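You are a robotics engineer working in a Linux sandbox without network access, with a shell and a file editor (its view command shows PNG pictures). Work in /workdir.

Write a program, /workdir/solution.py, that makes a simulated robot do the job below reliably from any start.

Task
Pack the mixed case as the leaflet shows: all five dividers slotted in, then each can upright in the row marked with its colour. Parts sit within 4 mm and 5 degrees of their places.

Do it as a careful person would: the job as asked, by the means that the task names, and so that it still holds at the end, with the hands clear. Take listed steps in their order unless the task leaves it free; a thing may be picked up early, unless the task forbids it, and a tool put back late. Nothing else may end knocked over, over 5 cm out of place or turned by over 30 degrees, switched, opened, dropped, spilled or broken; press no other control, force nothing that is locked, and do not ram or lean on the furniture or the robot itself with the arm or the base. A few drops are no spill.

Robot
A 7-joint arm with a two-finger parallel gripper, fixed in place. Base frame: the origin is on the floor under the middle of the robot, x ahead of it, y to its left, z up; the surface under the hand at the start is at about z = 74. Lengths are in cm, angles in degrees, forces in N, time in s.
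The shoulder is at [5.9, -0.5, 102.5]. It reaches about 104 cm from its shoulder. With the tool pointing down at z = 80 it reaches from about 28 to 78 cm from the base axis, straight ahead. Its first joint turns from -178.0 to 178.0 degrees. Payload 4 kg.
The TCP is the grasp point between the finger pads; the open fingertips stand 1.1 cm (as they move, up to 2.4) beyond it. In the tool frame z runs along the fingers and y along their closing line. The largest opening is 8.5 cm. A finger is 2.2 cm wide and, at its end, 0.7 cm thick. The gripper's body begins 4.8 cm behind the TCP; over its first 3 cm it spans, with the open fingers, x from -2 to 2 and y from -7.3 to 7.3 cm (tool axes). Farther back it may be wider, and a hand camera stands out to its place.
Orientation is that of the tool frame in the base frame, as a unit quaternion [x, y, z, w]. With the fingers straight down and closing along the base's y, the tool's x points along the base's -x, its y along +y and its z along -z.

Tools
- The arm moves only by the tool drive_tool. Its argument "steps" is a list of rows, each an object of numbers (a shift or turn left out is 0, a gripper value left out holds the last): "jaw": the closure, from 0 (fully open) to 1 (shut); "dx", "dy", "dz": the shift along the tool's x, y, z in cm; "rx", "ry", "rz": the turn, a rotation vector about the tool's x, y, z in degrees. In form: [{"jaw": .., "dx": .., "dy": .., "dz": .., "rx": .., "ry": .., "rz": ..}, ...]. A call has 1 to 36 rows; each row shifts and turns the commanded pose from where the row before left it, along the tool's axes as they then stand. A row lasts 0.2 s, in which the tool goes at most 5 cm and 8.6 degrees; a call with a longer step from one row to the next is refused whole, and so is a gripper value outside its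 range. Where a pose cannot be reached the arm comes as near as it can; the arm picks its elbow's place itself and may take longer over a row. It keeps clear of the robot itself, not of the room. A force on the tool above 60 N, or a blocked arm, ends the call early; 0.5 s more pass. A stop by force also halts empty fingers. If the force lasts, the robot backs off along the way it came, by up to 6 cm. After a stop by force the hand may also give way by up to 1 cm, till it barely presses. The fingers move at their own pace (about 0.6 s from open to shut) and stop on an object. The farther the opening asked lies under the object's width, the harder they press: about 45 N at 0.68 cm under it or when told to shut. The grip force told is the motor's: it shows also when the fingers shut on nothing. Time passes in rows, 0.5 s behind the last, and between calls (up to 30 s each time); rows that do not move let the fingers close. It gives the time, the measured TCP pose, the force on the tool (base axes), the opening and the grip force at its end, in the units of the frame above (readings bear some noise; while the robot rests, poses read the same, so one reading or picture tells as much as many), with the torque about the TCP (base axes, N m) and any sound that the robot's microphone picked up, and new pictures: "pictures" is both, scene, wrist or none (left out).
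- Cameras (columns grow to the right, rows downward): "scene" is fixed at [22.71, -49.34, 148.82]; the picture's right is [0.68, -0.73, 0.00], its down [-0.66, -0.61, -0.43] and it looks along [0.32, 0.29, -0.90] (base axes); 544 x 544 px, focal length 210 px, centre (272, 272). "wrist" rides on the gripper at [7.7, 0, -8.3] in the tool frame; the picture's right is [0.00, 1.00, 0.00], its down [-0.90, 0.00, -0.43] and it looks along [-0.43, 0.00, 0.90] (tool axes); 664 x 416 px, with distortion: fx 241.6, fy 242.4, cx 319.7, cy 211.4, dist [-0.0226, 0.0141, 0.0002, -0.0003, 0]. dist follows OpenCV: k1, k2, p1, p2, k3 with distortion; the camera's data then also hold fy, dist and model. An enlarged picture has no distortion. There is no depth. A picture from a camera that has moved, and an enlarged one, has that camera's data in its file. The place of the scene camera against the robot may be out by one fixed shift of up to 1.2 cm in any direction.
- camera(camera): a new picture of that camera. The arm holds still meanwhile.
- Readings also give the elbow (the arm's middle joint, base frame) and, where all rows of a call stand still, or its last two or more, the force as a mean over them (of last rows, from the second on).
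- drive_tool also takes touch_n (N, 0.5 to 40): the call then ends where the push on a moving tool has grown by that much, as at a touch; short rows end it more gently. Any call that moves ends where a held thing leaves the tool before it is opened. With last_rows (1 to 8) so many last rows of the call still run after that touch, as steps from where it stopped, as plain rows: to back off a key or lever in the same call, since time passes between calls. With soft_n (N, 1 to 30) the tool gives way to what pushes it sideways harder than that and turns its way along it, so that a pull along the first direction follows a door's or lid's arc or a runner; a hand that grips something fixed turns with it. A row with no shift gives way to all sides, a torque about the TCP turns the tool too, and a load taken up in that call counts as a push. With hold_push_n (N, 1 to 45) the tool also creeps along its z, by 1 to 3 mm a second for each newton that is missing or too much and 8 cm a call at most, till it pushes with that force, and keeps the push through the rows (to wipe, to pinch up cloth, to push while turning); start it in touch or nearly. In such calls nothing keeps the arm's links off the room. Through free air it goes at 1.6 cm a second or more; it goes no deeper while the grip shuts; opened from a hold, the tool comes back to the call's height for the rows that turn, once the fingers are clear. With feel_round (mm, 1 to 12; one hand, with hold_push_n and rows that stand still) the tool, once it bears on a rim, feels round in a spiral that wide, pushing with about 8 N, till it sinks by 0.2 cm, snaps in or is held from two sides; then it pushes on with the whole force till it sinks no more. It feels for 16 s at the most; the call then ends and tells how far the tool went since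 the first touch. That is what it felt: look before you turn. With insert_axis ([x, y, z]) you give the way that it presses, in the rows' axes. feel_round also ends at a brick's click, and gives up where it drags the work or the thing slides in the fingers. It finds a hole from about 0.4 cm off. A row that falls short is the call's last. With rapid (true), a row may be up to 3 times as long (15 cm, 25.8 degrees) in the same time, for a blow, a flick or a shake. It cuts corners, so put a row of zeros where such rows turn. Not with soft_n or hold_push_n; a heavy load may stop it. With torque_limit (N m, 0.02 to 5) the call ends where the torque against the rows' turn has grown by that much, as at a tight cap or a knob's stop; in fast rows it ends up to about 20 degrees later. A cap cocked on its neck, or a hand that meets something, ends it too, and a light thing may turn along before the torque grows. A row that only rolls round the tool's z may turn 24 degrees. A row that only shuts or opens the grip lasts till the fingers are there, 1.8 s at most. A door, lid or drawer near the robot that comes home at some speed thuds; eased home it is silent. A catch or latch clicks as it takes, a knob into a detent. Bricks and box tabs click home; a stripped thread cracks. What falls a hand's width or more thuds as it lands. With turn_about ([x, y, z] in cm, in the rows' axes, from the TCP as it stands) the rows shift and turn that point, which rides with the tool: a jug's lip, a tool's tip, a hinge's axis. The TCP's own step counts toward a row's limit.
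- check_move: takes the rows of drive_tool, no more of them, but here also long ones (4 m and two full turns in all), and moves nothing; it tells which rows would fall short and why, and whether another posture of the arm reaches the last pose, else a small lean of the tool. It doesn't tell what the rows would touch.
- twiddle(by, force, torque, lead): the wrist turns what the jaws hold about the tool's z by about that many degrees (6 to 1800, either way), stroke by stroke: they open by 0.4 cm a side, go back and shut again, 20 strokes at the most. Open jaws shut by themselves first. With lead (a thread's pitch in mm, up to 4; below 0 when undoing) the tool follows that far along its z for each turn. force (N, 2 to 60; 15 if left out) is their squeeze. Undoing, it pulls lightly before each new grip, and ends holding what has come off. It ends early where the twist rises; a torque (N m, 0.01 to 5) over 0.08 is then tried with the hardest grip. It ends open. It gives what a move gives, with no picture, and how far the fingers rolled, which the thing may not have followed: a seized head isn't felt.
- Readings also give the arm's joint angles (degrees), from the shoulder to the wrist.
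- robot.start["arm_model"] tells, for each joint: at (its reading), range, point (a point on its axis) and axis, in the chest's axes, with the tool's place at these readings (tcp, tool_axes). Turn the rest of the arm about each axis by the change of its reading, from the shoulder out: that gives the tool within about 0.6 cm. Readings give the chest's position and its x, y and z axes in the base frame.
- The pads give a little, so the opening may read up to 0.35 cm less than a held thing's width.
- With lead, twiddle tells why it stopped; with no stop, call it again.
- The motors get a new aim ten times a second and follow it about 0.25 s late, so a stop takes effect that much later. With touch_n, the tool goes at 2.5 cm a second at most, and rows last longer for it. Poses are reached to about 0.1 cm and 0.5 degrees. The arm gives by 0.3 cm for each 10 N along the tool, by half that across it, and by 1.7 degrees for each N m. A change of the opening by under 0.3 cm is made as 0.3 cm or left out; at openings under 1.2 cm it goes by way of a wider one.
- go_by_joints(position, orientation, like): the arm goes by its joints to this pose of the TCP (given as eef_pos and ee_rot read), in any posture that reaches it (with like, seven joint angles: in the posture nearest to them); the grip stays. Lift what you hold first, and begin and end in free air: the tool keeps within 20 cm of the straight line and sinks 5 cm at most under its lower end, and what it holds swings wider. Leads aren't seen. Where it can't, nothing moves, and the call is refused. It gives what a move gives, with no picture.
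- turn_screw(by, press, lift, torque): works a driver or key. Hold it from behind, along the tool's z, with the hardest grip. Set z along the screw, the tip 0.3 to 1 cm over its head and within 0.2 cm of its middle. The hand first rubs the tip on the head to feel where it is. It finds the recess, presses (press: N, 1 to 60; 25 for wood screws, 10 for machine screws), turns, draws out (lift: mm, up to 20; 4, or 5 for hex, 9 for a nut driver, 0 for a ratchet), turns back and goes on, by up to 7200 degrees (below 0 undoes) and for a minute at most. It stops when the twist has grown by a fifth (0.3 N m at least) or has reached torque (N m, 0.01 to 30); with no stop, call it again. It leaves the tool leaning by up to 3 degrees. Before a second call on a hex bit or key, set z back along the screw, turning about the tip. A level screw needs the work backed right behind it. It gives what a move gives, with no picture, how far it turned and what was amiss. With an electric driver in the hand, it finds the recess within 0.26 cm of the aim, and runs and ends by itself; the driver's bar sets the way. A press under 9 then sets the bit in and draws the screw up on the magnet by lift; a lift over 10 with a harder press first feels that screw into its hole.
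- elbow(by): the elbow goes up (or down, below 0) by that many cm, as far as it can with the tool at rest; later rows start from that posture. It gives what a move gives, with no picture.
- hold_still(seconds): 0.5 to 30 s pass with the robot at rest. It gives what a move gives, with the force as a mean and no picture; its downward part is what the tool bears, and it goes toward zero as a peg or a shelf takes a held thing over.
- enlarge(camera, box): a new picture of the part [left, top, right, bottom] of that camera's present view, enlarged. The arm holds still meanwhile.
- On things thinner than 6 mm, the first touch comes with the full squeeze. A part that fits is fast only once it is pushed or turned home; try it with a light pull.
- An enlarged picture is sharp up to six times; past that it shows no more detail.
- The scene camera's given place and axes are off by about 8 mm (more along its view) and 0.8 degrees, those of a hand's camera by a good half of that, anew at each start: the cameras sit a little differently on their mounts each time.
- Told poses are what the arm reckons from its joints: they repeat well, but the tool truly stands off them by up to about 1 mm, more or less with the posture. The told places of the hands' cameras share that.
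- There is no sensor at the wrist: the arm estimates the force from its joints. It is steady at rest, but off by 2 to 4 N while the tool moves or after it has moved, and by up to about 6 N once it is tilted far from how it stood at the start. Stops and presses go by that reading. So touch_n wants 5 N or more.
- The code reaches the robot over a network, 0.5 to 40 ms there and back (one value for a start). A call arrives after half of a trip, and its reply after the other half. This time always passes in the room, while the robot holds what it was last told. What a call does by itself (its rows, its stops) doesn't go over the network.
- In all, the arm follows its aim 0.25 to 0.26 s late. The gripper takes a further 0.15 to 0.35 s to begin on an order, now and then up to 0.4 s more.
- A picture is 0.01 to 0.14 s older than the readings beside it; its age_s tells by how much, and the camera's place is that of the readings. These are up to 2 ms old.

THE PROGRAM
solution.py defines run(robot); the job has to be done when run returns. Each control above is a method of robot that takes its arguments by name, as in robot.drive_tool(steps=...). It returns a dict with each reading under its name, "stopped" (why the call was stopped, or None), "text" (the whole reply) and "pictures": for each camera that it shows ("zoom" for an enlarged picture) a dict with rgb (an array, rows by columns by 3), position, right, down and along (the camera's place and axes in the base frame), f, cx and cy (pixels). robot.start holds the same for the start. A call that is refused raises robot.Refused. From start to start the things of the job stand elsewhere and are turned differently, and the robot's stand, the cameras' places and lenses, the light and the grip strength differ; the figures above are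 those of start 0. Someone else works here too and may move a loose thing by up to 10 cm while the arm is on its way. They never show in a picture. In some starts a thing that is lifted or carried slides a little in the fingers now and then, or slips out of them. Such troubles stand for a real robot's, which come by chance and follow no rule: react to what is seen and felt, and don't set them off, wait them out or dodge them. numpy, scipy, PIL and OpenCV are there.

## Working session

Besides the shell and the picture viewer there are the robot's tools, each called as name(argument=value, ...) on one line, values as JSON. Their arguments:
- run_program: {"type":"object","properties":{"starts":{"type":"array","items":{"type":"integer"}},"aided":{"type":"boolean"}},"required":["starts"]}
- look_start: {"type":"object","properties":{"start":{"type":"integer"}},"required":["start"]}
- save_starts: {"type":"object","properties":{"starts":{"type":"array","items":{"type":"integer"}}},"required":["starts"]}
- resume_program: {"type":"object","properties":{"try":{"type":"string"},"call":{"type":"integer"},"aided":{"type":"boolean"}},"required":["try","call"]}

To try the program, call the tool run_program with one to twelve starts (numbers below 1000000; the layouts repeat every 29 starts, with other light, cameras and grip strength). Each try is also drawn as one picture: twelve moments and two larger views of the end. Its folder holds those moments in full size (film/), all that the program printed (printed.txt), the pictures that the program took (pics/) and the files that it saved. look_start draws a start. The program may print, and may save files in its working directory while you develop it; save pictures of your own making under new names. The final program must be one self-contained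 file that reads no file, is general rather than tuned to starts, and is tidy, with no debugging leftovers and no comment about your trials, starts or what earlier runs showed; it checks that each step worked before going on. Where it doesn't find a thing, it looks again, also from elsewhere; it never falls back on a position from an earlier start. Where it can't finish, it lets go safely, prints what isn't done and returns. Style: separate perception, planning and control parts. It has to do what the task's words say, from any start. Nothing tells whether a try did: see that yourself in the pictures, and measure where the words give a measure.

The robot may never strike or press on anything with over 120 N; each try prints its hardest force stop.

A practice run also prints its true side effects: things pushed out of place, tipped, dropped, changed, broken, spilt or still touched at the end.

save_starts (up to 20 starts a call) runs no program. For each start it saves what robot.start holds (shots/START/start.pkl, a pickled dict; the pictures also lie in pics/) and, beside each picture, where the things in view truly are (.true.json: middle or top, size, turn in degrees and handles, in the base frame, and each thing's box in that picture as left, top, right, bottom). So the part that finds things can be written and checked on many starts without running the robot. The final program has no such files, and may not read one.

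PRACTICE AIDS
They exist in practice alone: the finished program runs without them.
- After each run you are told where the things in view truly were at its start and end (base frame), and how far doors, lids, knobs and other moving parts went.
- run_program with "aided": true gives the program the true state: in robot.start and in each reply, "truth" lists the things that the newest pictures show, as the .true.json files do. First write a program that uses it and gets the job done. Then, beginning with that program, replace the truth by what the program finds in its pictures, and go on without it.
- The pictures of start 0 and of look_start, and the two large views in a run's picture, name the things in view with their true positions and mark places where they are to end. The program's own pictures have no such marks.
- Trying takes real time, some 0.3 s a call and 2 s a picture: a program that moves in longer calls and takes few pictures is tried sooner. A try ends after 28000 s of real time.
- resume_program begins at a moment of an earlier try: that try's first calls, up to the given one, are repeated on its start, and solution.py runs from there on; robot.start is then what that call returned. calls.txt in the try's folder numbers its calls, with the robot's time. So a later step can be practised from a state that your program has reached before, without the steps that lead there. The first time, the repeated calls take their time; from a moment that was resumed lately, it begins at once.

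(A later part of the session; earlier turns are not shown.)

```bash
cd /workdir && cat src/20_planning.py
```

```text
# =============================================================================
# Planning
# =============================================================================

class Place:
    """Where one part belongs: the part in the case's frame, and whether it is there."""

    def __init__(self, part):
        self.part, self.done = part, False

    def thing(self, case):
        return self.part.at(case @ self.part.pose)


class World:
    """What is known about the things on the table."""

    def __init__(self):
        self.case = self.leaflet = None
        self.racks, self.loose = [], []
        self.places = [Place(Divider(kind, level(x, y, SEATED_TOP - DIVIDER_HEIGHT / 2, yaw)))
                       for kind, x, y, yaw in DIVIDER_PLACES]
        self.footprints = np.zeros((0, 2))

    def add_cells(self, labels):
        for colour, column in itertools.product(COLOURS, COLUMNS):
            self.places.append(Place(Can(colour, level(ROWS[labels.index(colour)], column, LID + CASE_FLOOR))))

    def packed(self, kind=object):
        """The parts that are in their places, in the case's frame."""
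        return [place.part for place in self.places if place.done and isinstance(place.part, kind)]

    def unpacked(self, known=()):
        """One part for each of the job that is neither packed nor among the known things."""
        parts = [place.part for place in self.places[:len(DIVIDER_PLACES)]]
        parts += [Can(colour, Pose()) for colour in COLOURS for _ in COLUMNS]
        for thing in self.packed() + list(known):
            parts = [part for part in parts if part.name != thing.name] + [
                part for part in parts if part.name == thing.name][1:]
        return parts

    def strays(self):
        """The loose things that do not stand on the table or in a rack."""
        return [thing for thing in self.loose if not thing.standing or over_case(self.case, thing.middle)]

    def note_racks(self):
        """Put a rack under standing dividers that have none yet, in place of one that has been moved."""
        for kind in DIVIDER_LENGTH:
            poses = [thing.pose for thing in self.loose if thing.name == f"{kind} divider" and thing.standing]
            if not all(any(rack.holds(pose.p) for rack in self.racks) for pose in poses):
                rack = Rack(Pose(np.mean([pose.p for pose in poses], 0), poses[0].R).at_height(TABLE), len(poses))
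                self.racks = [rack] + [other for other in self.racks if gap(other.pose.p, rack.pose.p) > 14]

    def case_solids(self):
        (x, y), z, wall = CASE_HALF, CASE_HEIGHT / 2, CASE_WALL / 2
        boxes = [((0, 0, TABLE), (x, y, CASE_FLOOR))]
        for side in (-1, 1):
            boxes += [((side * (x - wall), 0, TABLE + z), (wall, y, z)),
                      ((0, side * (y - wall), TABLE + z), (x, wall, z)),
                      ((side * (x + 0.5), 0, RIM - 0.8), (0.5, 5, 0.6))]
        return [Box(self.case @ Pose(middle), half) for middle, half in boxes]

    def solids(self, without=None):
        fixed = self.case_solids() + self.racks + [self.leaflet] * bool(self.leaflet)
        return (fixed + [place.thing(self.case) for place in self.places if place.done]
                + [thing for thing in self.loose if thing is not without])

    def note_table(self):
        """Remember where things stand: the table reaches at least that far."""
        standing = [thing for thing in self.loose if isinstance(thing, Can) and thing.standing]
        points = [solid.pose.place(solid.outline)[:, :2] for solid in standing + self.case_solids()[:1]]
        points = np.vstack([self.footprints] + points)
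        self.footprints = points[spatial.ConvexHull(points).vertices]

    def table_points(self, step, margin):
        """A grid of points that surely lie on the table."""
        grid = lattice(*(np.arange(side.min(), side.max(), step) for side in self.footprints.T))
        sides = spatial.ConvexHull(self.footprints).equations
        return grid[(grid @ sides[:, :2].T + sides[:, 2]).max(-1) < -margin]


# ---- The arm's reach and the hand's room -------------------------------------

def wrist_of(pose):
    return pose.p - WRIST_TO_TCP * pose.R[:, 2]


def swing_and_yaw(pose):
    """The tool's lean from straight down as a rotation vector, and its yaw counted from the arm's plane."""
    axis = np.cross(-UP, pose.R[:, 2])
    swing = axis / max(norm(axis), 1e-9) * lean_of(pose)
    plane = azimuth(wrist_of(pose))
    return swing, plane + wrap(angle_of(turn(-swing) @ pose.R[:, 0]) - plane)


def blend(a, b, fractions):
    """Poses between two tool poses, turning the way round that the wrist can follow."""
    (swing_a, yaw_a), (swing_b, yaw_b) = swing_and_yaw(a), swing_and_yaw(b)
    return [Pose(a.p + f * (b.p - a.p),
                 turn(swing_a + f * (swing_b - swing_a)) @ tool_down(a.p, yaw_a + f * (yaw_b - yaw_a)).R)
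            for f in fractions]


def reachable(pose):
    """Whether the arm, elbow up, takes a tool pose well inside its joints' limits."""
    arm = wrist_of(pose) - SHOULDER
    length = norm(arm)
    if not WRIST_RANGE[0] <= length <= WRIST_RANGE[1] or norm(arm[:2]) < 15:
        return False
    drop = math.degrees(math.acos((length ** 2 + FOREARM ** 2 - UPPER_ARM ** 2) / (2 * length * FOREARM)))
    forearm = turn(drop * heading(angle_of(arm) + 90)) @ arm / length
    bend = math.degrees(math.acos(np.clip(forearm @ pose.R[:, 2], -1, 1)))
    swing, yaw = swing_and_yaw(pose)
    return bend < 110 and abs(yaw - angle_of(arm)) < 140 - 0.3 * norm(swing)


def within_reach(pose):
    """The pose, drawn towards the robot as far as the arm's length demands."""
    arm = wrist_of(pose) - SHOULDER
    excess = norm(arm[:2]) - math.sqrt(max(WRIST_RANGE[1] ** 2 - arm[2] ** 2, 0)) + 0.01
    return pose.shifted(-max(excess, 0) * heading(angle_of(arm)))


def viewpoint(eye, target, yaw, yaws=range(-180, 180, 15)):
    """A tool pose that puts the camera near the eye point, facing the target, turned near a yaw."""
    for pull, pitch in itertools.product(np.arange(0, 40, 4), (18, 5)):
        place = eye - pull * heading(azimuth(eye))
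        sight = (target - place) / norm(target - place)
        axis = np.cross(-UP, sight)
        swing = turn(axis / max(norm(axis), 1e-9) * math.degrees(math.acos(-sight[2])))
        for change in sorted(yaws, key=abs):
            axes = swing @ tool_down(place, yaw + change, pitch).R
            pose = Pose(place - axes @ CAMERA_IN_TOOL, axes)
            if reachable(pose) and -axes[2, 2] > 0.6:
                return pose
    return None


def box_points(*spans):
    """Points on the surface of a box that is given by its spans along x, y and z."""
    points = lattice(*(np.linspace(low, high, math.ceil((high - low) / 1.8) + 1) for low, high in spans))
    return points[(np.isclose(points, np.min(spans, 1)) | np.isclose(points, np.max(spans, 1))).any(1)]


@functools.lru_cache(None)
def hand_points(width):
    """Points on the fingers, the gripper's body, the camera and the wrist, in the tool frame."""
    finger = np.vstack([np.linspace(a, b, math.ceil(norm(b - a).max() / 0.7) + 1).reshape(-1, 3)
                        for a, b in finger_links(width)])
    finger = np.unique(np.vstack([finger, finger * [0, 1, 1]]).round(2), axis=0)
    parts = [finger, finger * [1, -1, 1],
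             box_points((-2, 2), (-3.6, 3.6), (-8, -4.8)), box_points((-5.4, -2), (-2, 2), (-12, -8.5)),
             box_points((6.3, 9.8), (-1.6, 1.6), (-12, -8.2)), box_points((2, 8.2), (-5.2, 5.2), (-17, -14))]
    parts += [circle(4.2 if z > -14 else 4.9, 12, z) for z in np.arange(-10.3, -37, -3.2)]
    return np.vstack(parts)


class Obstacles:
    """Measures the room between points and the table or a set of solids."""

    def __init__(self, solids):
        self.solids = solids
        corners = [solid.pose.place(solid.outline) for solid in solids]
        self.low, self.high = np.array([c.min(0) - 3 for c in corners]), np.array([c.max(0) + 3 for c in corners])

    def room(self, points):
        """The least distance, up to 3 cm."""
        least = min(3.0, points[:, 2].min() - TABLE)
        points = points[points[:, 2] < self.high[:, 2].max()]
        if len(points):
            for k in np.flatnonzero(((self.low < points.max(0)) & (self.high > points.min(0))).all(1)):
                least = min(least, self.solids[k].distance(points).min())
        return least


class Relief:
    """The height of what stands on the table, widened by a margin."""

    def __init__(self, solids, margin):
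        self.area = Area((-20, -110), (125, 110), 0.5)
        self.heights = np.full(self.area.shape, TABLE, np.float32)
        for solid in solids:
            corners = solid.pose.place(solid.outline)
            low, high = self.cells(corners.min(0) - 0.5), self.cells(corners.max(0) + 1)
            xs, ys = self.area.xs[low[0]:high[0]], self.area.ys[low[1]:high[1]]
            zs = np.arange(corners[:, 2].max(), corners[:, 2].min() - 0.5, -0.5)
            inside = solid.distance(lattice(xs, ys, zs)).reshape(len(xs), len(ys), len(zs)) < 0.25
            patch = self.heights[low[0]:high[0], low[1]:high[1]]
            np.maximum(patch, (inside * zs).max(-1), out=patch, casting="unsafe")
        size = 2 * round(margin / self.area.step) + 1
        self.heights = cv2.dilate(self.heights, cv2.getStructuringElement(cv2.MORPH_ELLIPSE, (size, size)))

    def cells(self, points):
        cells = np.round((points[..., :2] - self.area.low) / self.area.step).astype(int)
        return np.clip(cells, 0, np.array(self.area.shape) - 1)

    def lowest(self, places, offsets):
        """How low origins at level places may go before one of the offset points touches."""
        cells = self.cells(places[..., None, :2] + offsets[..., :2])
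        return (self.heights[cells[..., 0], cells[..., 1]] - offsets[..., 2]).max(-1)


# ---- Paths -------------------------------------------------------------------

HEADROOM = 2.5
MAX_SLIDE = 5.3


def plan_transit(world, start, goal):
    """Tool poses from start to goal: up, across above every can, and down."""
    relief = Relief(world.solids() if world.case else [], 3.0)
    poses = blend(start, goal, np.linspace(0, 1, 24))
    offsets = np.array([hand_points(MAX_OPENING) @ pose.R.T for pose in poses])
    height = max(relief.lowest(np.array([pose.p for pose in poses]), offsets).max(),
                 LID + CASE_FLOOR - offsets[..., 2].min()) + HEADROOM
    return [within_reach(pose.at_height(max(pose.p[2], height))) for pose in poses] + [goal]


def above_things(world, pose):
    """The tool pose, raised as far as the open hand needs to stay clear of all things."""
    relief = Relief(world.solids() if world.case else [], 2.0)
    lowest = relief.lowest(pose.p, hand_points(MAX_OPENING) @ pose.R.T) + HEADROOM
    return within_reach(pose.at_height(max(pose.p[2], lowest)))


def outermost(points, count):
    """A well spread selection of points, beginning with the one farthest along the tool."""
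    chosen = [points[:, 2].argmax()]
    distances = norm(points - points[chosen[0]])
    while len(chosen) < count:
        chosen.append(distances.argmax())
        distances = np.minimum(distances, norm(points - points[chosen[-1]]))
    return points[chosen]


def lifted(world, thing, grip):
    """The tool's pose with the held thing raised clear of the table, its rack or the case."""
    bottom = thing.pose.place(thing.outline)[:, 2].min()
    if over_case(world.case, thing.middle, 1.0):
        support = RIM
    else:
        support = TABLE + RACK_HEIGHT * isinstance(thing, Divider)
    return (thing.pose @ grip.pose).shifted(max(support + MAX_SLIDE - bottom, 0) * UP)


def plan_carry(world, relief, thing, grip, target):
    """Tool poses that bring a thing over a target pose and keep it low on the way, or None."""
    start, goal = lifted(world, thing, grip), lifted(world, thing.at(target), grip)
    load, hand = grip.pose.local(thing.outline), hand_points(round(grip.width, 1))
    points = np.vstack([load, outermost(hand[hand[:, 2] > -18], 70), outermost(hand[hand[:, 2] <= -18], 20)])
    headroom = np.where(np.arange(len(points)) < len(load), MAX_SLIDE, HEADROOM)
    fractions = np.linspace(0, 1, 49)
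    a, b = start.p[:2], goal.p[:2]
    detours = [point for point in world.table_points(6.0, 2.0) if gap(a, point) + gap(point, b) < gap(a, b) + 25]
    entries = [b] + list(b + circle(6.0, 8)[:, :2])
    routes = [[a, b]] + [[a, via, entry, b] for via in [a] + detours for entry in entries]
    places, lengths = [], []
    for route in map(np.array, routes):
        run = np.r_[0, np.cumsum(gap(route[1:], route[:-1]) + 1e-6)]
        places.append(np.column_stack([np.interp(fractions * run[-1], run, side) for side in route.T]))
        lengths.append(run[-1])
    places, steps = np.array(places), np.array(lengths)[:, None] * fractions[1]
    best = (np.inf, None, None)
    for timing in (ramp(fractions, 0.1, 0.85), ramp(fractions, 0.6, 0.95), ramp(fractions, 0.05, 0.4)):
        poses = blend(start, goal, timing)
        offsets = np.array([points @ pose.R.T for pose in poses])
        heights = relief.lowest(places, offsets - np.outer(headroom, UP))
        heights = ease_heights(heights, steps, start.p[2], goal.p[2])
        drops = heights + offsets[:, :len(load), 2].min(1) - TABLE
        costs = (steps * (1 + 0.35 * drops)).sum(1) + np.abs(np.diff(heights)).sum(1) + heights[:, [0, -1]].sum(1)
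        wrists = np.dstack([places, heights]) - WRIST_TO_TCP * np.array([pose.R[:, 2] for pose in poses])
        spans = norm(wrists - SHOULDER)
        costs[((spans > WRIST_RANGE[1]) | (spans < WRIST_RANGE[0])).any(1)] = np.inf
        k = costs.argmin()
        if costs[k] < best[0]:
            best = costs[k], np.column_stack([places[k], heights[k]]), poses
    return None if best[1] is None else [Pose(p, pose.R) for p, pose in zip(*best[1:])]


def ease_heights(heights, steps, first, last):
    """Height profiles that climb early and sink late.

    Within 3 cm of its ends a path keeps the height that it has just outside, for there
    the room was measured exactly, without the relief's margin.
    """
    count = heights.shape[1]
    rows, columns = np.arange(len(heights))[:, None], np.arange(count)
    near = np.where(steps * count > 7, np.ceil(3 / steps), 0).astype(int)
    heights = heights[rows, np.clip(columns, near, count - 1 - near)]
    heights = np.maximum(heights, np.maximum(first * (columns <= near), last * (columns >= count - 1 - near)))
    heights = ndimage.maximum_filter1d(heights, 3)
    apart = np.abs(columns[:, None] - columns)
    return (heights[:, None] - np.maximum(steps[..., None], 0.5) * apart).max(-1)


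def jiggle(goal, divider):
    """Tool poses that circle while a divider, even one that has slid, passes the rim and finds its guides."""
    heights = np.arange(10.4, 6.2, -0.05)
    shifts = np.resize(circle(1, 6), (len(heights), 3)) * [0.3, 0.15, 0] + np.outer(heights, UP)
    return [goal.shifted(divider.R @ shift) for shift in shifts] + [goal.shifted(6.0 * UP)]


# ---- Grips -------------------------------------------------------------------

MAX_LEAN = 63.0


@dataclasses.dataclass
class Grip:
    """A way to hold a thing: the tool's pose in the thing's frame, and the openings on it and round it."""
    pose: Pose
    width: float
    opening: float
    release: float
    cost: float
    squeeze: float = 0.0  # the opening to ask for
    raising: Pose = Pose()  # how the closing fingers turn the thing, in its own frame
    grazing: bool = False  # whether the fingertips go down onto what the thing lies on

    def taken(self, thing):
        return thing.at(thing.pose @ self.raising)

    def on(self, thing):
        return thing.pose @ self.raising @ self.pose


def backed_off(pose, distance):
    return pose @ Pose(-distance * UP)


def fits_hand(thing, pose):
    """Whether a thing stays clear of the palm and the camera with the tool at a pose in its frame."""
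    x, _, z = pose.local(thing.outline).T
    return not ((z < -4.4) & (np.abs(x) < 2.6) | (z < -7.5) & (np.abs(x - 2.2) < 8.4)).any()


def can_grips(can):
    """Grips round the body: near the lid if the can stands, else as near its middle as may be."""
    if can.standing:
        stances = [(3.1, tilt, 0.05 * abs(tilt)) for tilt in (0, 12, 24, 36, 46, -12, -22)]
    else:
        stances = [(depth, tilt, 0.3 * abs(depth - CAN_HEIGHT / 2)) for tilt in range(-170, 181, 10)
                   for depth in (3.1, 4.2, 5.5, CAN_HEIGHT / 2, 10.2, 11.5, 12.6)
                   if fits_hand(can, tool_down(-depth * UP, 0, tilt))]
    return [Grip(tool_down(-depth * UP, yaw, tilt), 2 * CAN_RADIUS, MAX_OPENING, 7.6, cost)
            for depth, tilt, cost in stances for yaw in range(0, 360, 15)]


def face_pose(offset, height, yaw, tilt):
    return backed_off(tool_down([offset, 0, height], yaw, tilt), fingertip(DIVIDER_THICKNESS))


def top_grips():
    """Grips on a standing divider's faces; those at the middle, deep and straight, are best."""
    stances = itertools.product((0, -2, 2, -4, 4, -7.2, 7.2), (3.0, 2.2), (0, 180), (0, -15, 15, -30, 30))
    return [Grip(face_pose(offset, DIVIDER_HEIGHT / 2 - depth, yaw, tilt), DIVIDER_THICKNESS, 2.0, 2.0,
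                 0.3 * abs(offset) + 0.04 * abs(tilt) + (3.0 - depth)) for offset, depth, yaw, tilt in stances]


def face_grips(divider):
    """Grips on a fallen divider's faces from all round, also such that raise it about its lower edge."""
    stances = itertools.product(np.linspace(-1, 1, 11) * (divider.half[0] - 1.4), (-1.3, 0, 1.3), (0, 180),
                                range(-180, 180, 15))
    poses = [(pose, stance[0]) for stance in stances for pose in [face_pose(*stance)] if fits_hand(divider, pose)]
    grips = []
    for side, angle in [(1, 0), *itertools.product((-1, 1), (-24, -12, 12, 24))]:
        hinge = Pose(side * DIVIDER_HEIGHT / 2 * UP)
        raising = hinge @ Pose(R=turn(angle * X)) @ hinge.inverse()
        swing = DIVIDER_HEIGHT * math.sin(math.radians(abs(angle)))
        if angle == 0 or (side * divider.pose.R[2, 2] < 0.1 and divider.pose.R[2] @ raising.p > 0.2 * swing):
            opening = min(2.4 + 2 * swing, MAX_OPENING)
            grips += [Grip(pose, DIVIDER_THICKNESS, opening, 2.0, 0.1 * abs(offset) + 0.06 * abs(angle), raising=raising)
                      for pose, offset in poses]
    return grips


def edge_grips(divider):
    """Light grips across a fallen divider's two long edges, between its notches."""
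    stances = [(1.5, tilt) for tilt in (0, -20, 20, -35, 35, -45, 45, -55, 55)] + [(0.7, 0), (0.15, 0)]
    offsets = [offset for offset in 1.8 * np.arange(-7, 8) if abs(offset) < divider.half[0] - 1.3
               and np.abs(offset - np.array(NOTCHES[divider.kind][0])).min() > 1.7]
    grips = []
    for face, offset, yaw, (depth, tilt) in itertools.product((-90, 90), offsets, (0, 180), stances):
        pose = Pose(R=turn(face * X)) @ backed_off(tool_down(offset * X, yaw, tilt), fingertip(DIVIDER_HEIGHT) - depth)
        grazing = depth < DIVIDER_THICKNESS
        if fits_hand(divider, pose) and not (grazing and abs(divider.pose.R[2, 1]) < 0.99):
            grips.append(Grip(pose, DIVIDER_HEIGHT, MAX_OPENING, 8.0, 0.15 * abs(offset) + 2.5 - depth,
                              squeeze=DIVIDER_HEIGHT - 0.4, grazing=grazing))
    return grips


def grips_for(thing):
    if isinstance(thing, Can):
        grips = can_grips(thing)
    else:
        grips = top_grips() if thing.standing else face_grips(thing) + edge_grips(thing)
    return [grip for grip in grips if lean_of(grip.on(thing)) < MAX_LEAN]


# ---- Moves -------------------------------------------------------------------

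@dataclasses.dataclass
class Target:
    """A pose in which to put a thing down."""
    pose: Pose
    cost: float = 0.0
    yaws: range = None  # for a can: the turns about its axis that the tool may have there
    focus: np.ndarray = None  # a point that the camera had best be near
    rack: Rack = None  # the rack in whose slot it lies

    def poses(self, grip):
        if self.yaws is None:
            return [self.pose]
        return [self.pose @ level(0, 0, 0, yaw - angle_of(grip.pose.R[:, 1]) - 90) for yaw in self.yaws]


@dataclasses.dataclass
class Move:
    """A thing, a grip for it, the target to bring it to and its exact pose there."""
    thing: object
    grip: Grip
    target: Target
    pose: Pose


def crowding(obstacles, pose, widths, least):
    """A cost for having the hand at a pose and bringing it there; infinite without the least room."""
    if not (reachable(pose) and reachable(pose.shifted(3 * UP))):
        return np.inf
    room = 3.0
    for distance, width in [(0, width) for width in widths] + [(d, widths[0]) for d in (2.5, 5, 9)]:
        room = min(room, obstacles.room(backed_off(pose, distance).place(hand_points(width))))
        if room < least:
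            return np.inf
    stretch = norm(wrist_of(pose) + 10 * UP - SHOULDER) - WRIST_RANGE[1]
    return 2 * max(0.0, 1.2 - room) + 0.4 * max(0.0, stretch) + 0.06 * max(0.0, lean_of(pose) - 46)


def choose_target(obstacles, tool, grip, targets):
    """The least cost at which a grip can put its thing into one of the targets, that target and the pose."""
    options, yaw = [], swing_and_yaw(tool)[1]
    for target in targets:
        for pose in target.poses(grip):
            goal = pose @ grip.pose
            if lean_of(goal) < MAX_LEAN:
                aside = 0 if target.focus is None else gap(goal.place(CAMERA_IN_TOOL), target.focus)
                options.append((target.cost + 0.04 * aside + 0.003 * abs(swing_and_yaw(goal)[1] - yaw), target, pose))
    best = np.inf, None, None
    for cost, target, pose in sorted(options, key=lambda option: option[0]):
        if cost < best[0]:
            cost += crowding(obstacles, pose @ grip.pose, (grip.release, grip.width), 0.3)
            best = (cost, target, pose) if cost < best[0] else best
    return best


class Planner:
    """Plans the moves of one thing among all the others."""

    def __init__(self, world, thing):
        self.world, self.thing = world, thing
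        self.solids = world.solids(without=thing)
        self.obstacles, self.relief = Obstacles(self.solids), Relief(self.solids, 1.5)
        self.others = [other for other in world.loose if other is not thing]

    def picks(self, thing):
        """The grips that the hand has room for, with their costs, best first."""
        least = 0.45 if thing.standing else 0.2
        picks = [(grip.cost + crowding(self.obstacles, backed_off(grip.on(thing), 0.8 * grip.grazing),
                                       (grip.opening, grip.width), least), grip) for grip in grips_for(thing)]
        return sorted((pick for pick in picks if pick[0] < np.inf), key=lambda pick: pick[0])

    def is_free(self, target):
        """Whether no loose thing lies in a target or above it."""
        points = np.vstack([target.pose.place(self.thing.outline) + rise * UP for rise in (0, 1.5, 3, 6, 9)])
        least = 0.1 if isinstance(self.thing, Can) else 0.8
        return all(other.distance(points).min() > least for other in self.others)

    def move(self, thing, picks, targets):
        """The best way to bring the thing from a pose into one of the targets, or None."""
        targets, best = list(filter(self.is_free, targets)), (np.inf, None)
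        for cost, grip in picks if targets else []:
            if cost + min(target.cost for target in targets) >= best[0] - 0.3:
                break
            extra, target, pose = choose_target(self.obstacles, grip.on(thing), grip, targets)
            if cost + extra < best[0] and plan_carry(self.world, self.relief, grip.taken(thing), grip, pose):
                best = cost + extra, Move(thing, grip, target, pose)
        return best[1]

    def first_of(self, thing, picks, targets, goes_on):
        """The best move to a target from which the thing can go on, or None."""
        for _ in range(5):
            move = self.move(thing, picks, targets)
            if move is None or goes_on(thing.at(move.pose)):
                return move
            targets = [target for target in targets if target is not move.target]
        return None

    def packing(self, place, thing=None):
        """The move into a place, or None."""
        thing, pose = thing or self.thing, place.thing(self.world.case).pose
        if isinstance(thing, Can):
            targets = [Target(pose, yaws=range(45, 360, 90), focus=self.world.case.p)]
        else:
            targets = [Target(pose @ level(0, 0, 0, yaw)) for yaw in (0, 180)]
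        return self.move(thing, self.picks(thing), targets)

    def regripping(self, place):
        """A move of a standing can to a spot from which it can go into a place, or None."""
        return self.first_of(self.thing, self.picks(self.thing), self.standing_spots(),
                             lambda can: self.packing(place, can))

    def righting(self, thing=None, stages=None):
        """The first move on the way to having a fallen thing stand again, or None."""
        thing = thing or self.thing
        if stages is None and isinstance(thing, Can):
            stages = [self.standing_spots(), self.lying_spots()]
        elif stages is None:
            stages = [self.slots(on_end=False), self.slots(on_end=True), self.rests_on_case()]
        picks = self.picks(thing)
        for rank, targets in enumerate(stages):
            move = self.first_of(thing, picks, targets, lambda after: rank == 0 or self.righting(after, stages[:rank]))
            if move:
                return move
        return None

    def free_spots(self, radius):
        """A few spread out spots with a free radius round them and their costs; near and roomy ones first."""
        grid = self.world.table_points(1.5, CAN_RADIUS)
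        tight, roomy = (Relief(self.solids, margin).lowest(grid, np.zeros((1, 3))) <= TABLE
                        for margin in (radius, radius + 3))
        costs = 0.04 * gap(grid, self.thing.middle) + 0.01 * gap(grid, self.world.case.p) + 1.0 * ~roomy
        spots = []
        for k in np.argsort(costs):
            if tight[k] and len(spots) < 10 and all(gap(grid[k], spot) > 7 for spot, _ in spots):
                spots.append((grid[k], costs[k]))
        return spots

    def standing_spots(self):
        return [Target(level(*spot, LID), cost, range(0, 360, 30)) for spot, cost in self.free_spots(CAN_RADIUS + 1.5)]

    def lying_spots(self):
        lying = Pose(CAN_HEIGHT / 2 * X, turn(90 * Y))
        return [Target(level(*spot, TABLE + CAN_RADIUS, yaw) @ lying, cost, range(0, 360, 180))
                for spot, cost in self.free_spots(CAN_HEIGHT / 2 + 1.5)[:4] for yaw in range(0, 360, 45)]

    def slots(self, on_end):
        """The poses of a divider in the racks' slots, upright or standing on either end."""
        if on_end:
            stances = [Pose(self.thing.half[0] * UP, turn(angle * Y)) for angle in (-90, 90)]
        else:
            stances = [Pose(DIVIDER_HEIGHT / 2 * UP)]
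        fixed = Obstacles([solid for solid in self.solids if not isinstance(solid, Rack)])
        targets = [Target(slot @ level(shift, 0, 0, yaw) @ stance, 0.2 * abs(shift), rack=rack)
                   for rack in self.world.racks for slot in rack.slots
                   for shift, yaw, stance in itertools.product((0, -2.5, 2.5), (0, 180), stances)]
        return [target for target in targets if fixed.room(target.pose.place(self.thing.outline) + UP) > 1.0]

    def rests_on_case(self):
        """The poses of a divider lying flat across the case: on its rim, or a short one on the long ones."""
        short = self.thing.kind == "short"
        if short and not all(place.done for place in self.world.places[:2]):
            return []
        stances = itertools.product((0, -PITCH, PITCH), (-1, 1) if short else (0,), (90, 270), (-90, 90))
        return [Target(self.world.case @ level(x, y, RIM + DIVIDER_THICKNESS / 2, yaw) @ Pose(R=turn(face * X)),
                       0.03 * abs(x)) for x, y, yaw, face in stances]
```

```bash
cd /workdir && cat src/30_control.py
```

```text
# =============================================================================
# Control
# =============================================================================

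class Trouble(Exception):
    """A step did not go as planned, so the table needs a new look."""


def waypoints(path, step):
    """Evenly spaced poses along a path of tool poses, a step's length apart at the most."""
    shares = [max(norm(b.p - a.p) / step, angle_between(a, b) / 7.0, 1e-6) for a, b in zip(path, path[1:])]
    run = np.r_[0, np.cumsum(shares)]
    marks = np.linspace(0, run[-1], math.ceil(run[-1]) + 1)[1:]
    legs = np.minimum(np.searchsorted(run, marks), len(shares)) - 1
    return [blend(path[k], path[k + 1], [(mark - run[k]) / shares[k]])[0] for k, mark in zip(legs, marks)]


def row(a, b):
    """The row that takes the tool from one pose to another."""
    change = a.inverse() @ b
    values = np.r_[change.p, Rotation.from_matrix(change.R).as_rotvec(degrees=True)]
    return dict(zip(("dx", "dy", "dz", "rx", "ry", "rz"), values.tolist()))


class Arm:
    """Moves the arm, keeps its latest readings and watches what it holds."""

    def __init__(self, robot):
        self.robot, self.camera = robot, Camera()
        self.held = self.grip = None
        self.read(robot.start)

    @property
    def load(self):
        """The outline of what the fingers hold, in the tool frame."""
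        return self.grip.pose.local(self.held.outline) if self.held else np.zeros((0, 3))

    def carried(self):
        """The held thing where it now is."""
        return self.held.at(self.pose @ self.grip.pose.inverse())

    def read(self, reply):
        self.pose = Pose(reply["eef_pos"], Rotation.from_quat(reply["ee_rot"]).as_matrix())
        self.width = reply["width"]
        return reply["stopped"]

    def look(self):
        picture = self.robot.camera(camera="wrist")["pictures"]["wrist"]
        return View(picture, self.camera, self.pose, self.width, self.pose.place(self.load))

    def drive(self, poses, step, **options):
        """Follow the poses and give the reason if the robot stopped on the way."""
        for _ in range(12):
            path = waypoints([self.pose, *poses], step)
            rows = [row(a, b) for a, b in zip([self.pose] + path, path[:36])]
            stopped = self.read(self.robot.drive_tool(steps=rows, **options))
            log("   at", self.pose.p, "err", self.pose.p - poses[-1].p, round(angle_between(self.pose, poses[-1]), 1), "w", self.width, (stopped or "")[:60])  # dev
            slid = "left the tool" in (stopped or "")
            if self.held:
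                self.check_hold(slid)
            if slid:
                poses = path[np.argmin([norm(pose.p - self.pose.p) + angle_between(pose, self.pose) for pose in path]):]
            elif stopped or len(path) <= 36:
                return stopped
            else:
                poses = path[36:]
        return "the way was not followed to its end"

    def check_hold(self, slid):
        """Notice if the held thing is gone, or if a can has slid so far that it hangs by its neck."""
        thing, grip = self.held, self.grip
        if slid:
            self.read(self.robot.hold_still(seconds=0.5))
            log("   alarm", self.width)  # dev
        if self.width < 0.5 * grip.width or self.width < grip.squeeze + 0.08:
            self.held = self.grip = None
            raise Trouble(f"the {thing.name} slipped out of the fingers")
        if isinstance(thing, Can) and self.width < grip.width - 0.4:
            neck = fingertip(self.width) - NECK_HEIGHT / 2
            self.grip = dataclasses.replace(grip, pose=grip.pose.at_height(neck), width=self.width)

    def near(self, pose, distance, angle):
        return norm(self.pose.p - pose.p) < distance and angle_between(self.pose, pose) < angle

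    def move(self, poses, step=4.0):
        """Follow poses through free air."""
        stopped = self.drive(poses, step)
        if not stopped and not self.near(poses[-1], 0.4, 1.5):
            stopped = self.drive(poses[-1:], step)
        if not self.near(poses[-1], 1.0, 3.0):
            raise Trouble(f"the arm did not arrive ({stopped or 'out of reach'})")

    def settle(self, pose):
        """Trim the tool's pose as finely as the arm allows."""
        for _ in range(2):
            if not self.near(pose, 0.08, 0.3):
                self.move([pose])

    def feel(self, poses, step=0.5):
        """Follow poses slowly until something is touched; gives how far short of the last the tool stopped."""
        self.drive(poses, step, touch_n=8.0)
        return norm(self.pose.p - poses[-1].p)

    def jump(self, pose):
        """Go by the joints to a pose in free air, with the elbow up and the wrist far from its limits."""
        plane = azimuth(wrist_of(pose))
        posture = [plane, 30, 0, 50, 0, 100, swing_and_yaw(pose)[1] - plane]
        with contextlib.suppress(self.robot.Refused):
            self.read(self.robot.go_by_joints(position=pose.p.tolist(), like=[float(q) for q in posture],
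                                              orientation=Rotation.from_matrix(pose.R).as_quat().tolist()))

    def set_jaws(self, width):
        self.read(self.robot.drive_tool(steps=[{"jaw": 1 - width / MAX_OPENING}]))

    def open(self, width):
        self.held = self.grip = None
        if abs(self.width - width) > 0.25:
            self.set_jaws(width)

    def take(self, thing, grip):
        """Shut the fingers and tell whether they stopped on the thing's width."""
        self.set_jaws(grip.squeeze)
        log("   grip", self.width)  # dev
        if abs(self.width - grip.width) > min(0.4, 0.7 * grip.width) or self.width < grip.squeeze + 0.08:
            return False
        error = grip.on(thing).inverse() @ self.pose
        between_pads = Pose(error.p * [1, 0, 1], turn(Rotation.from_matrix(error.R).as_rotvec(degrees=True) * Y))
        pose = grip.pose if grip.grazing else grip.pose @ between_pads
        self.held, self.grip = thing, dataclasses.replace(grip, pose=pose)
        return True
```

```bash
cd /workdir && cat src/40_job.py
```

```text
# =============================================================================
# The job
# =============================================================================

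SWEEP = (-80, -57, -34, -11, 12, 35, 58)
STAND_OFF = 9.0
MAX_STEPS, MAX_TROUBLES, MAX_SEARCHES = 90, 24, 3
MAX_TRIES = {Can: 14, Divider: 24}


class Scout:
    """Takes the camera to viewpoints and keeps the world up to date with what it shows."""

    def __init__(self, arm, world):
        self.arm, self.world = arm, world
        self.doubts, self.alarms, self.searches = [], set(), collections.Counter()

    def views_from(self, poses):
        arm, views = self.arm, []
        arm.open(MAX_OPENING)
        for pose in filter(None, poses):
            if arm.drive(plan_transit(self.world, arm.pose, above_things(self.world, pose)), 4.5):
                raise Trouble("the arm was stopped on its way to a viewpoint")
            views.append(arm.look())
        return views

    def opposite_views(self, target, height, yaw, offset=(0, 0, 0)):
        """Two views of a point, half a turn apart, so that errors of the camera's mount cancel."""
        stances = [(yaw, np.array(offset)), (yaw + 180, -np.array(offset))]
        stances.sort(key=lambda stance: abs(wrap(stance[0] - swing_and_yaw(self.arm.pose)[1])))
        return self.views_from([viewpoint(target + height * UP + shift, target, angle) for angle, shift in stances])

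    def views_round(self, target, angles, out):
        """Slanting views of a point from several sides."""
        eyes = [np.r_[(target + out * heading(angle))[:2], max(target[2] + 22, 104)] for angle in angles]
        return self.views_from([viewpoint(eye, target, azimuth(target)) for eye in eyes])

    def sweep(self, radius):
        """Views of the whole table."""
        arm = self.arm
        poses = [within_reach(tool_down(SHOULDER * [1, 1, 0] + radius * heading(angle) + 120 * UP, angle + 90, 10))
                 for angle in SWEEP]
        arm.drive([within_reach(arm.pose.at_height(max(arm.pose.p[2], 112)))], 4.5)
        arm.jump(poses[0])
        return self.views_from(poses)

    def view_case(self, stances):
        """Views of the case from above, for pairs of a turn from the arm's plane and a tilt."""
        middle, poses = self.world.case.p, []
        for change, tilt in stances:
            yaw = azimuth(middle) + change
            axes = tool_down(middle, yaw, tilt).R
            eye = middle + 116 * UP + (5 - tilt / 4.5) * heading(yaw)
            poses.append(within_reach(Pose(eye - axes @ CAMERA_IN_TOOL, axes)))
        return self.views_from(poses)

    # ---- Finding everything ----

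    def survey(self):
        """Find everything anew."""
        world, first, views = self.world, self.world.case is None, []
        for radius in (50, 38, 60):
            views += self.sweep(radius)
            if self.find_case(views):
                break
        else:
            raise Trouble("the case is not to be seen")
        close = self.view_case([(120, 10), (50, 0), (0, 25), (-60, 0), (-120, 20)])
        views += close
        world.case = fit_case(views, world.case, world.packed(Can), calibrate=first)[0]
        if first:
            balance_white(close, world.case)
        world.leaflet = world.leaflet or search_leaflet(views, Area((55, -40), (95, 40), 0.5))
        self.take_stock(views, close)
        self.find_missing(views)
        log("survey", world.case.p[:2], round(world.case.yaw, 2), self.arm.camera.mount, world.leaflet and world.leaflet.pose.p, [int(place.done) for place in world.places], "strays", [(thing.name, thing.middle) for thing in world.strays()], "missing", [part.name for part in world.unpacked(world.loose)])  # dev
        note("survey", loose=[(thing.name, thing.pose) for thing in world.loose])  # dev

    def find_case(self, views):
        world = self.world
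        if world.case:
            pose, share, fixed = fit_case(views, world.case, world.packed(Can))
            if not fixed or share < 0.55:
                pose = find_case(views, Area.around(world.case.p, 15, 0.5), world.case.yaw + np.arange(-60, 61, 2),
                                 world.packed(Can))
        else:
            pose = find_case(views, Area((22, -45), (78, 45), 0.5), np.arange(0, 180, 2), calibrate=True)
        world.case = pose or world.case
        return pose is not None

    def take_stock(self, views, close):
        """Note the cans and dividers that stand, and the places that have been filled."""
        world = self.world
        packed = [world.case.place(can.pose.p) for can in world.packed(Can)]
        lids = [(lid, paint) for lid, paint in find_lids(views, Area((18, -88), (98, 72), 0.2), world.case)
                if all(gap(lid, other) > 3 for other in packed)]
        world.loose = name_cans(lids, [part.colour for part in world.unpacked() if isinstance(part, Can)])
        for place in world.places:
            if not place.done and isinstance(place.part, Divider):
                place.done = is_seated(close, place.thing(world.case))
        if not all(place.done for place in world.places[:len(DIVIDER_PLACES)]):
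            for divider in find_standing_dividers(views, Area((20, -60), (80, 55), 0.2), np.arange(0, 180, 2)):
                wanted = [part.name for part in world.unpacked(world.loose)]
                if divider.name in wanted and not over_case(world.case, divider.middle, 1.0):
                    world.loose.append(divider)
        world.loose = [thing for thing in world.loose if all(gap(thing.middle, doubt) > 1.5 for doubt in self.doubts)]
        self.doubts = []
        self.sort_out()

    def sort_out(self):
        """Count loose cans that stand in a cell of their colour as packed, and note the racks and the table."""
        world = self.world
        for place, can in itertools.product(world.places, list(world.loose)):
            if isinstance(can, Can) and can.standing and can.name == place.part.name and not place.done:
                if gap(can.pose.p, place.thing(world.case).pose.p) < 0.7:
                    place.done = True
                    world.loose.remove(can)
        world.note_racks()
        world.note_table()

    def find_missing(self, views):
        """Search for the parts that neither stand nor are packed, if need be from elsewhere too."""
        world = self.world
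        for radius in (None, 62):
            missing = [part for part in world.unpacked(world.loose) if self.searches[part.name] < MAX_SEARCHES]
            if missing and radius:
                views = views + self.sweep(radius)
            for part in missing:
                found = Search(views, part, world.solids()).anywhere(Area((24, -88), (95, 66), 1.5))
                log(" search", part.name, [(round(score, 2), thing.middle) for score, thing in found])  # dev
                for _, guess in [entry for entry in found if entry[0] > 0.04][:2]:
                    world.loose.append(guess)
                    if self.examine(guess):
                        break
                else:
                    self.searches[part.name] += bool(radius)

    def examine(self, thing):
        """Measure a loose thing's pose from close by; gives it, or None if it is not there."""
        world = self.world
        if isinstance(thing, Can):
            views = self.views_round(thing.middle, angle_of(thing.pose.R[:, 2]) + np.arange(0, 360, 90), 22)
        else:
            views = self.views_round(thing.middle, angle_of(thing.pose.R[:, 1] + 0.5 * thing.pose.R[:, 0])
                                     + np.arange(0, 360, 90), 16)
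        world.loose.remove(thing)
        if len(views) < 2:
            return None
        score, found = Search(views, thing, world.solids()).near(thing.middle, thing.pose)
        found = settled(right_way_up(views, found), world.case)
        log(" examine", found.name, round(score, 2), found.middle, "yaw", round(found.pose.yaw), "tilt", round(180 - lean_of(found.pose)), len(views))  # dev
        note("examine", thing=found.name, pose=found.pose, guess=thing.pose, score=score, views=len(views), solids=[(type(s).__name__, s.pose, getattr(s, "half", None), s.materials) for s in world.solids()])  # dev
        if score < 0.15:
            return None
        world.loose.append(found)
        self.sort_out()
        return found

    def read_labels(self):
        """Look at the long walls from outside and lay out the cells by the colours marked there."""
        world, views = self.world, []
        for shift, out, side in itertools.product((0, -10, 10), (16, 24), (-1, 1)):
            wall = world.case.place([0, side * CASE_HALF[1], RIM])
            eye = world.case.place([shift, side * (CASE_HALF[1] + out), 108])
            views += self.views_from([viewpoint(eye, wall, azimuth(eye))])
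            labels = read_labels(views, world.case, world.loose) if views else None
            if labels:
                log("labels", labels, len(views))  # dev
                return world.add_cells(labels)
        raise Trouble("the marks on the case are not to be made out")

    # ---- Checks on the way ----

    def alarm(self, message):
        """Ask for a new survey, unless one has just been made for the same reason."""
        if message not in self.alarms:
            self.alarms.add(message)
            raise Trouble(message)

    def check_scene(self, view):
        """Make sure that the standing cans which the view should show are still in their places."""
        loose = self.world.loose
        for can in loose:
            if isinstance(can, Can) and can.standing and lid_in_view(view, can.pose.p):
                in_sight = view.sees_past(can.pose.p + circle(2.7, 8), [other for other in loose if other is not can])
                if in_sight.all() and centre_lid(view, can.pose.p)[1] < 0.14:
                    self.alarm(f"a {can.name} is no longer where it was")

    def check_case(self):
        """Make sure that the case has not moved."""
        world = self.world
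        note("hover_case", pose=world.case, share=1)  # dev
        if not case_in_place(self.arm.look(), world.case, world.packed(), world.loose):
            self.alarm("the case is no longer where it was")

    def doubt(self, thing):
        self.doubts.append(thing.middle)
        raise Trouble(f"the {thing.name} is not where it was seen")

    def measure_can(self, can):
        view = self.arm.look()
        lid, contrast = centre_lid(view, can.pose.p)
        log("  measure", lid - can.pose.p, round(contrast, 2))  # dev
        if contrast < 0.17:
            self.doubt(can)
        can.pose = Pose(lid, can.pose.R)
        self.check_scene(view)

    def measure_divider(self, divider):
        """Measure a standing divider closely, and with it its rack."""
        edge = divider.top_edge
        views = self.opposite_views(edge.p, 27, azimuth(edge.p) + 90)
        found = measure_divider(views, edge, 0.25) if views else None
        if not found or found.kind != divider.kind:
            self.doubt(divider)
        self.world.loose[self.world.loose.index(divider)] = found
        for rack in self.world.racks:
            if rack.holds(found.middle):
                rack.follow(found.pose)
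        self.check_scene(views[0])
        return found

    def measure_rack(self, rack):
        """Measure where the slots of a rack lie; gives how far it has moved."""
        before, top = rack.pose, TABLE + RACK_HEIGHT
        views = self.opposite_views(rack.pose.at_height(top).p, 30, azimuth(rack.pose.p) + 90)
        lines = [trace_line(views, (slot @ Pose(shift * Y)).at_height(top), RACK_LENGTH / 2 - 1, slot_evidence)
                 for slot in rack.slots for shift in (0, -1, 1) if views]
        line, share = max(lines, key=lambda entry: entry[1], default=(None, 0))
        if share > 0.7:
            rack.follow(line)
        log("  rack", round(share, 2), before.local(rack.pose.p), round(rack.pose.yaw - before.yaw, 2))  # dev
        return rack.pose @ before.inverse()

    def confirm(self, place):
        """Look from above whether a part sits in its place, and measure the case again."""
        world = self.world
        middle = world.case.at_height(RIM).p
        if isinstance(place.part, Divider):
            yaw = azimuth(middle) + 90
            views = self.opposite_views(middle, 32, yaw, 7 * heading(yaw + wrap(world.case.yaw + 45 - yaw, 90)))
        else:
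            yaw = azimuth(middle) + wrap(world.case.yaw + 90 - azimuth(middle), 180)
            views = self.views_from([viewpoint(middle + 35 * UP - 2 * heading(yaw), middle - 2 * heading(yaw), yaw)])
        pose, share, fixed = fit_case(views, world.case, world.packed(Can), world.loose) if views else (None, 0, False)
        note("high_case", pose=pose, share=share)  # dev
        if share < 0.5 or not fixed:
            raise Trouble("the case is no longer where it was")
        world.case = pose
        if isinstance(place.part, Divider):
            place.done = is_seated(views, place.thing(pose))
        else:
            for cell in world.places[len(DIVIDER_PLACES):]:
                expected = cell.thing(pose).pose.p
                if cell is place or (cell.done and lid_in_view(views[0], expected)):
                    lid, contrast = centre_lid(views[0], expected)
                    log("  lid", lid - expected, round(contrast, 2)) if cell is place or contrast < 0.25 else None  # dev
                    cell.done = contrast > 0.17 and gap(lid, expected) < 0.55
                    if not cell.done:
                        raise Trouble(f"a {cell.part.name} does not sit in its place")
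        if not place.done:
            raise Trouble(f"the {place.part.name} does not sit in its place")
        self.alarms.clear()


class Packer:
    """Fills the places of the case one after the other."""

    def __init__(self, robot):
        self.arm, self.world = Arm(robot), World()
        self.scout = Scout(self.arm, self.world)
        self.tries, self.origin = collections.Counter(), None

    def work(self):
        """Take steps until none is left; after any trouble free the hand and look at everything again."""
        troubles, surveyed = 0, False
        for _ in range(MAX_STEPS):
            try:
                self.free_hand()
                if not surveyed:
                    self.scout.survey()
                    surveyed = True
                if not self.step():
                    return
            except (Trouble, self.arm.robot.Refused) as trouble:
                print(f"Looking again: {trouble}.")
                troubles, surveyed = troubles + 1, False
                if troubles >= MAX_TROUBLES:
                    return

    def finish(self):
        """Leave the hand empty and clear, and say what is not done."""
        arm = self.arm
        for _ in range(3):
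            with contextlib.suppress(Trouble, arm.robot.Refused):
                self.free_hand()
                arm.move([within_reach(arm.pose.at_height(max(arm.pose.p[2], 110)))])
                break
        left = [part.name for part in self.world.unpacked()]
        print(f"Not packed: {', '.join(left)}." if left else "The case is packed.")

    def step(self):
        """Right a fallen part or else fill the next place; tells whether there was something to do."""
        world = self.world
        if any(self.right(thing) for thing in world.strays() if self.may_try(thing)):
            return True
        for place in world.places:
            if not place.done:
                if self.may_try(place.part) and self.fill(place):
                    return True
                if isinstance(place.part, Divider):
                    return False
        if len(world.places) == len(DIVIDER_PLACES):
            self.scout.read_labels()
            return True
        return False

    def may_try(self, part):
        return self.tries[part.name] < MAX_TRIES[type(part)]

    def fill(self, place):
        """Bring a part into a place, or to a spot for a better grip; tells whether one could be moved."""
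        world = self.world
        log("FILL", place.part.name, place.part.pose.p[:2])  # dev
        things = [thing for thing in world.loose if thing.name == place.part.name and thing.standing]
        if isinstance(place.part, Divider):
            things = map(self.scout.measure_divider, sorted(things, key=lambda thing: gap(thing.middle, world.case.p)))
        else:
            things.sort(key=lambda thing: -gap(thing.middle, SHOULDER))
        for thing in things:
            move = Planner(world, thing).packing(place)
            if move:
                self.pack(move, place)
                return True
        for can in things:
            move = Planner(world, can).regripping(place)
            if move:
                self.shift(move)
                return True
        return False

    def right(self, thing):
        """Take a fallen or misplaced part a step towards standing ready; tells whether anything was done."""
        log("RIGHT", thing.name, thing.middle)  # dev
        if not Planner(self.world, thing).righting():
            return False
        found = self.scout.examine(thing)
        if not found:
            self.tries[thing.name] += 1
            raise Trouble(f"the {thing.name} is not where it was seen")
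        move = found in self.world.strays() and Planner(self.world, found).righting()
        if move:
            if move.target.rack:
                move.pose = self.scout.measure_rack(move.target.rack) @ move.pose
            self.shift(move)
        return True

    # ---- Handling ----

    def pack(self, move, place):
        """Carry a part to the case, put it in and see that it sits."""
        arm = self.arm
        self.pick(move)
        self.carry(move.pose)
        self.scout.check_case()
        above, goal = arm.pose, move.pose @ arm.grip.pose
        note("put", thing=move.thing.name, pose=move.pose)  # dev
        if isinstance(move.thing, Divider):
            arm.move([goal.at_height(above.p[2])])
            arm.feel(jiggle(goal, move.pose), 0.3)
            most = DIVIDER_HEIGHT / 2 - 0.5
        else:
            arm.settle(goal.at_height(above.p[2]))
            most = MAX_SLIDE
        height = self.lower(goal) if arm.pose.p[2] < goal.p[2] + 6.5 or most == MAX_SLIDE else np.inf
        if height > most:
            arm.move([arm.pose.at_height(above.p[2])], step=1.2)
            raise Trouble(f"the {move.thing.name} does not go in")
        self.release()
        self.scout.confirm(place)

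    def shift(self, move):
        """Carry a part to a pose in which it waits for a new grip."""
        self.pick(move)
        self.set_down(move.pose, move.target.rack is not None)

    def pick(self, move):
        arm, thing, grip = self.arm, move.thing, move.grip
        self.tries[thing.name] += 1
        log(" pick", thing.name, thing.pose.p, "grip", grip.pose.p, grip.width, round(grip.opening, 1), grip.grazing, round(grip.cost, 2), "tool", swing_and_yaw(grip.on(thing)), "->", move.pose.p, move.pose.R[2], swing_and_yaw(move.pose @ grip.pose))  # dev
        arm.open(grip.opening)
        stand_off = within_reach(backed_off(grip.on(thing), STAND_OFF))
        arm.move(plan_transit(self.world, arm.pose, stand_off))
        if isinstance(thing, Can) and thing.standing:
            self.scout.measure_can(thing)
        goal = grip.on(thing)
        note("pick", thing=thing.name, pose=thing.pose)  # dev
        arm.move([within_reach(backed_off(goal, 6.0))])
        if grip.grazing:
            advance = fingertip(grip.width) - fingertip(grip.opening)
            arrived = arm.feel([backed_off(goal, -advance - 1.0)]) < 1.7
            arm.move([backed_off(arm.pose, advance - 0.1)])
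        else:
            arrived = arm.feel([goal]) < 0.5
        if not (arrived and arm.take(thing, grip)):
            arm.open(grip.opening)
            arm.move([stand_off], step=1.5)
            self.scout.doubt(thing)
        self.world.loose.remove(thing)
        self.origin = arm.carried().pose if thing.standing else None

    def carry(self, pose):
        arm, world = self.arm, self.world
        path = plan_carry(world, Relief(world.solids(), 1.5), arm.carried(), arm.grip, pose)
        if not path:
            raise Trouble(f"there is no way for the {arm.held.name}")
        rise = path[0].p[2] - arm.pose.p[2]
        arm.move([arm.pose.shifted(min(rise, 3.0) * UP)], step=1.2)
        arm.move(path, step=2.4)

    def lower(self, goal):
        """Lower the tool towards a pose until its load bears; gives how high above that pose it stays."""
        self.arm.feel([goal.shifted(-1.2 * UP)])
        log(" SEAT", round(self.arm.pose.p[2] - goal.p[2], 2))  # dev
        return self.arm.pose.p[2] - goal.p[2]

    def set_down(self, pose, in_slot):
        """Carry the held thing to a pose and let go; a slot is felt for to both sides."""
        arm, thing = self.arm, self.arm.held.at(pose)
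        self.carry(pose)
        heights = []
        for shift in (0, 0.2, -0.2, 0.4, -0.4, 0.6, -0.6, 0) if in_slot else (0,):
            goal = pose @ Pose(shift * Y) @ arm.grip.pose
            if heights:
                arm.move([arm.pose.shifted(0.8 * UP)])
            arm.settle(goal.at_height(arm.pose.p[2]))
            heights.append(self.lower(goal))
            if heights[-1] < max(0.9, max(heights) - 1.2):
                break
        if heights[-1] > MAX_SLIDE:
            raise Trouble(f"something is in the way of the {thing.name}")
        self.release()
        self.world.loose.append(thing)

    def release(self):
        arm = self.arm
        arm.open(arm.grip.release)
        arm.move([backed_off(arm.pose, 5.0)], step=1.5)
        arm.move([within_reach(backed_off(arm.pose, STAND_OFF - 5.0))])

    def free_hand(self):
        """Put what is held back where it stood, or failing that straight down."""
        arm, origin, self.origin = self.arm, self.origin, None
        if arm.held and origin:
            self.set_down(origin, isinstance(arm.held, Divider))
        elif arm.held:
            self.lower(arm.pose.shifted((TABLE - arm.pose.place(arm.load)[:, 2].min()) * UP))
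            self.release()


def run(robot):
    packer = Packer(robot)
    packer.work()
    packer.finish()
```

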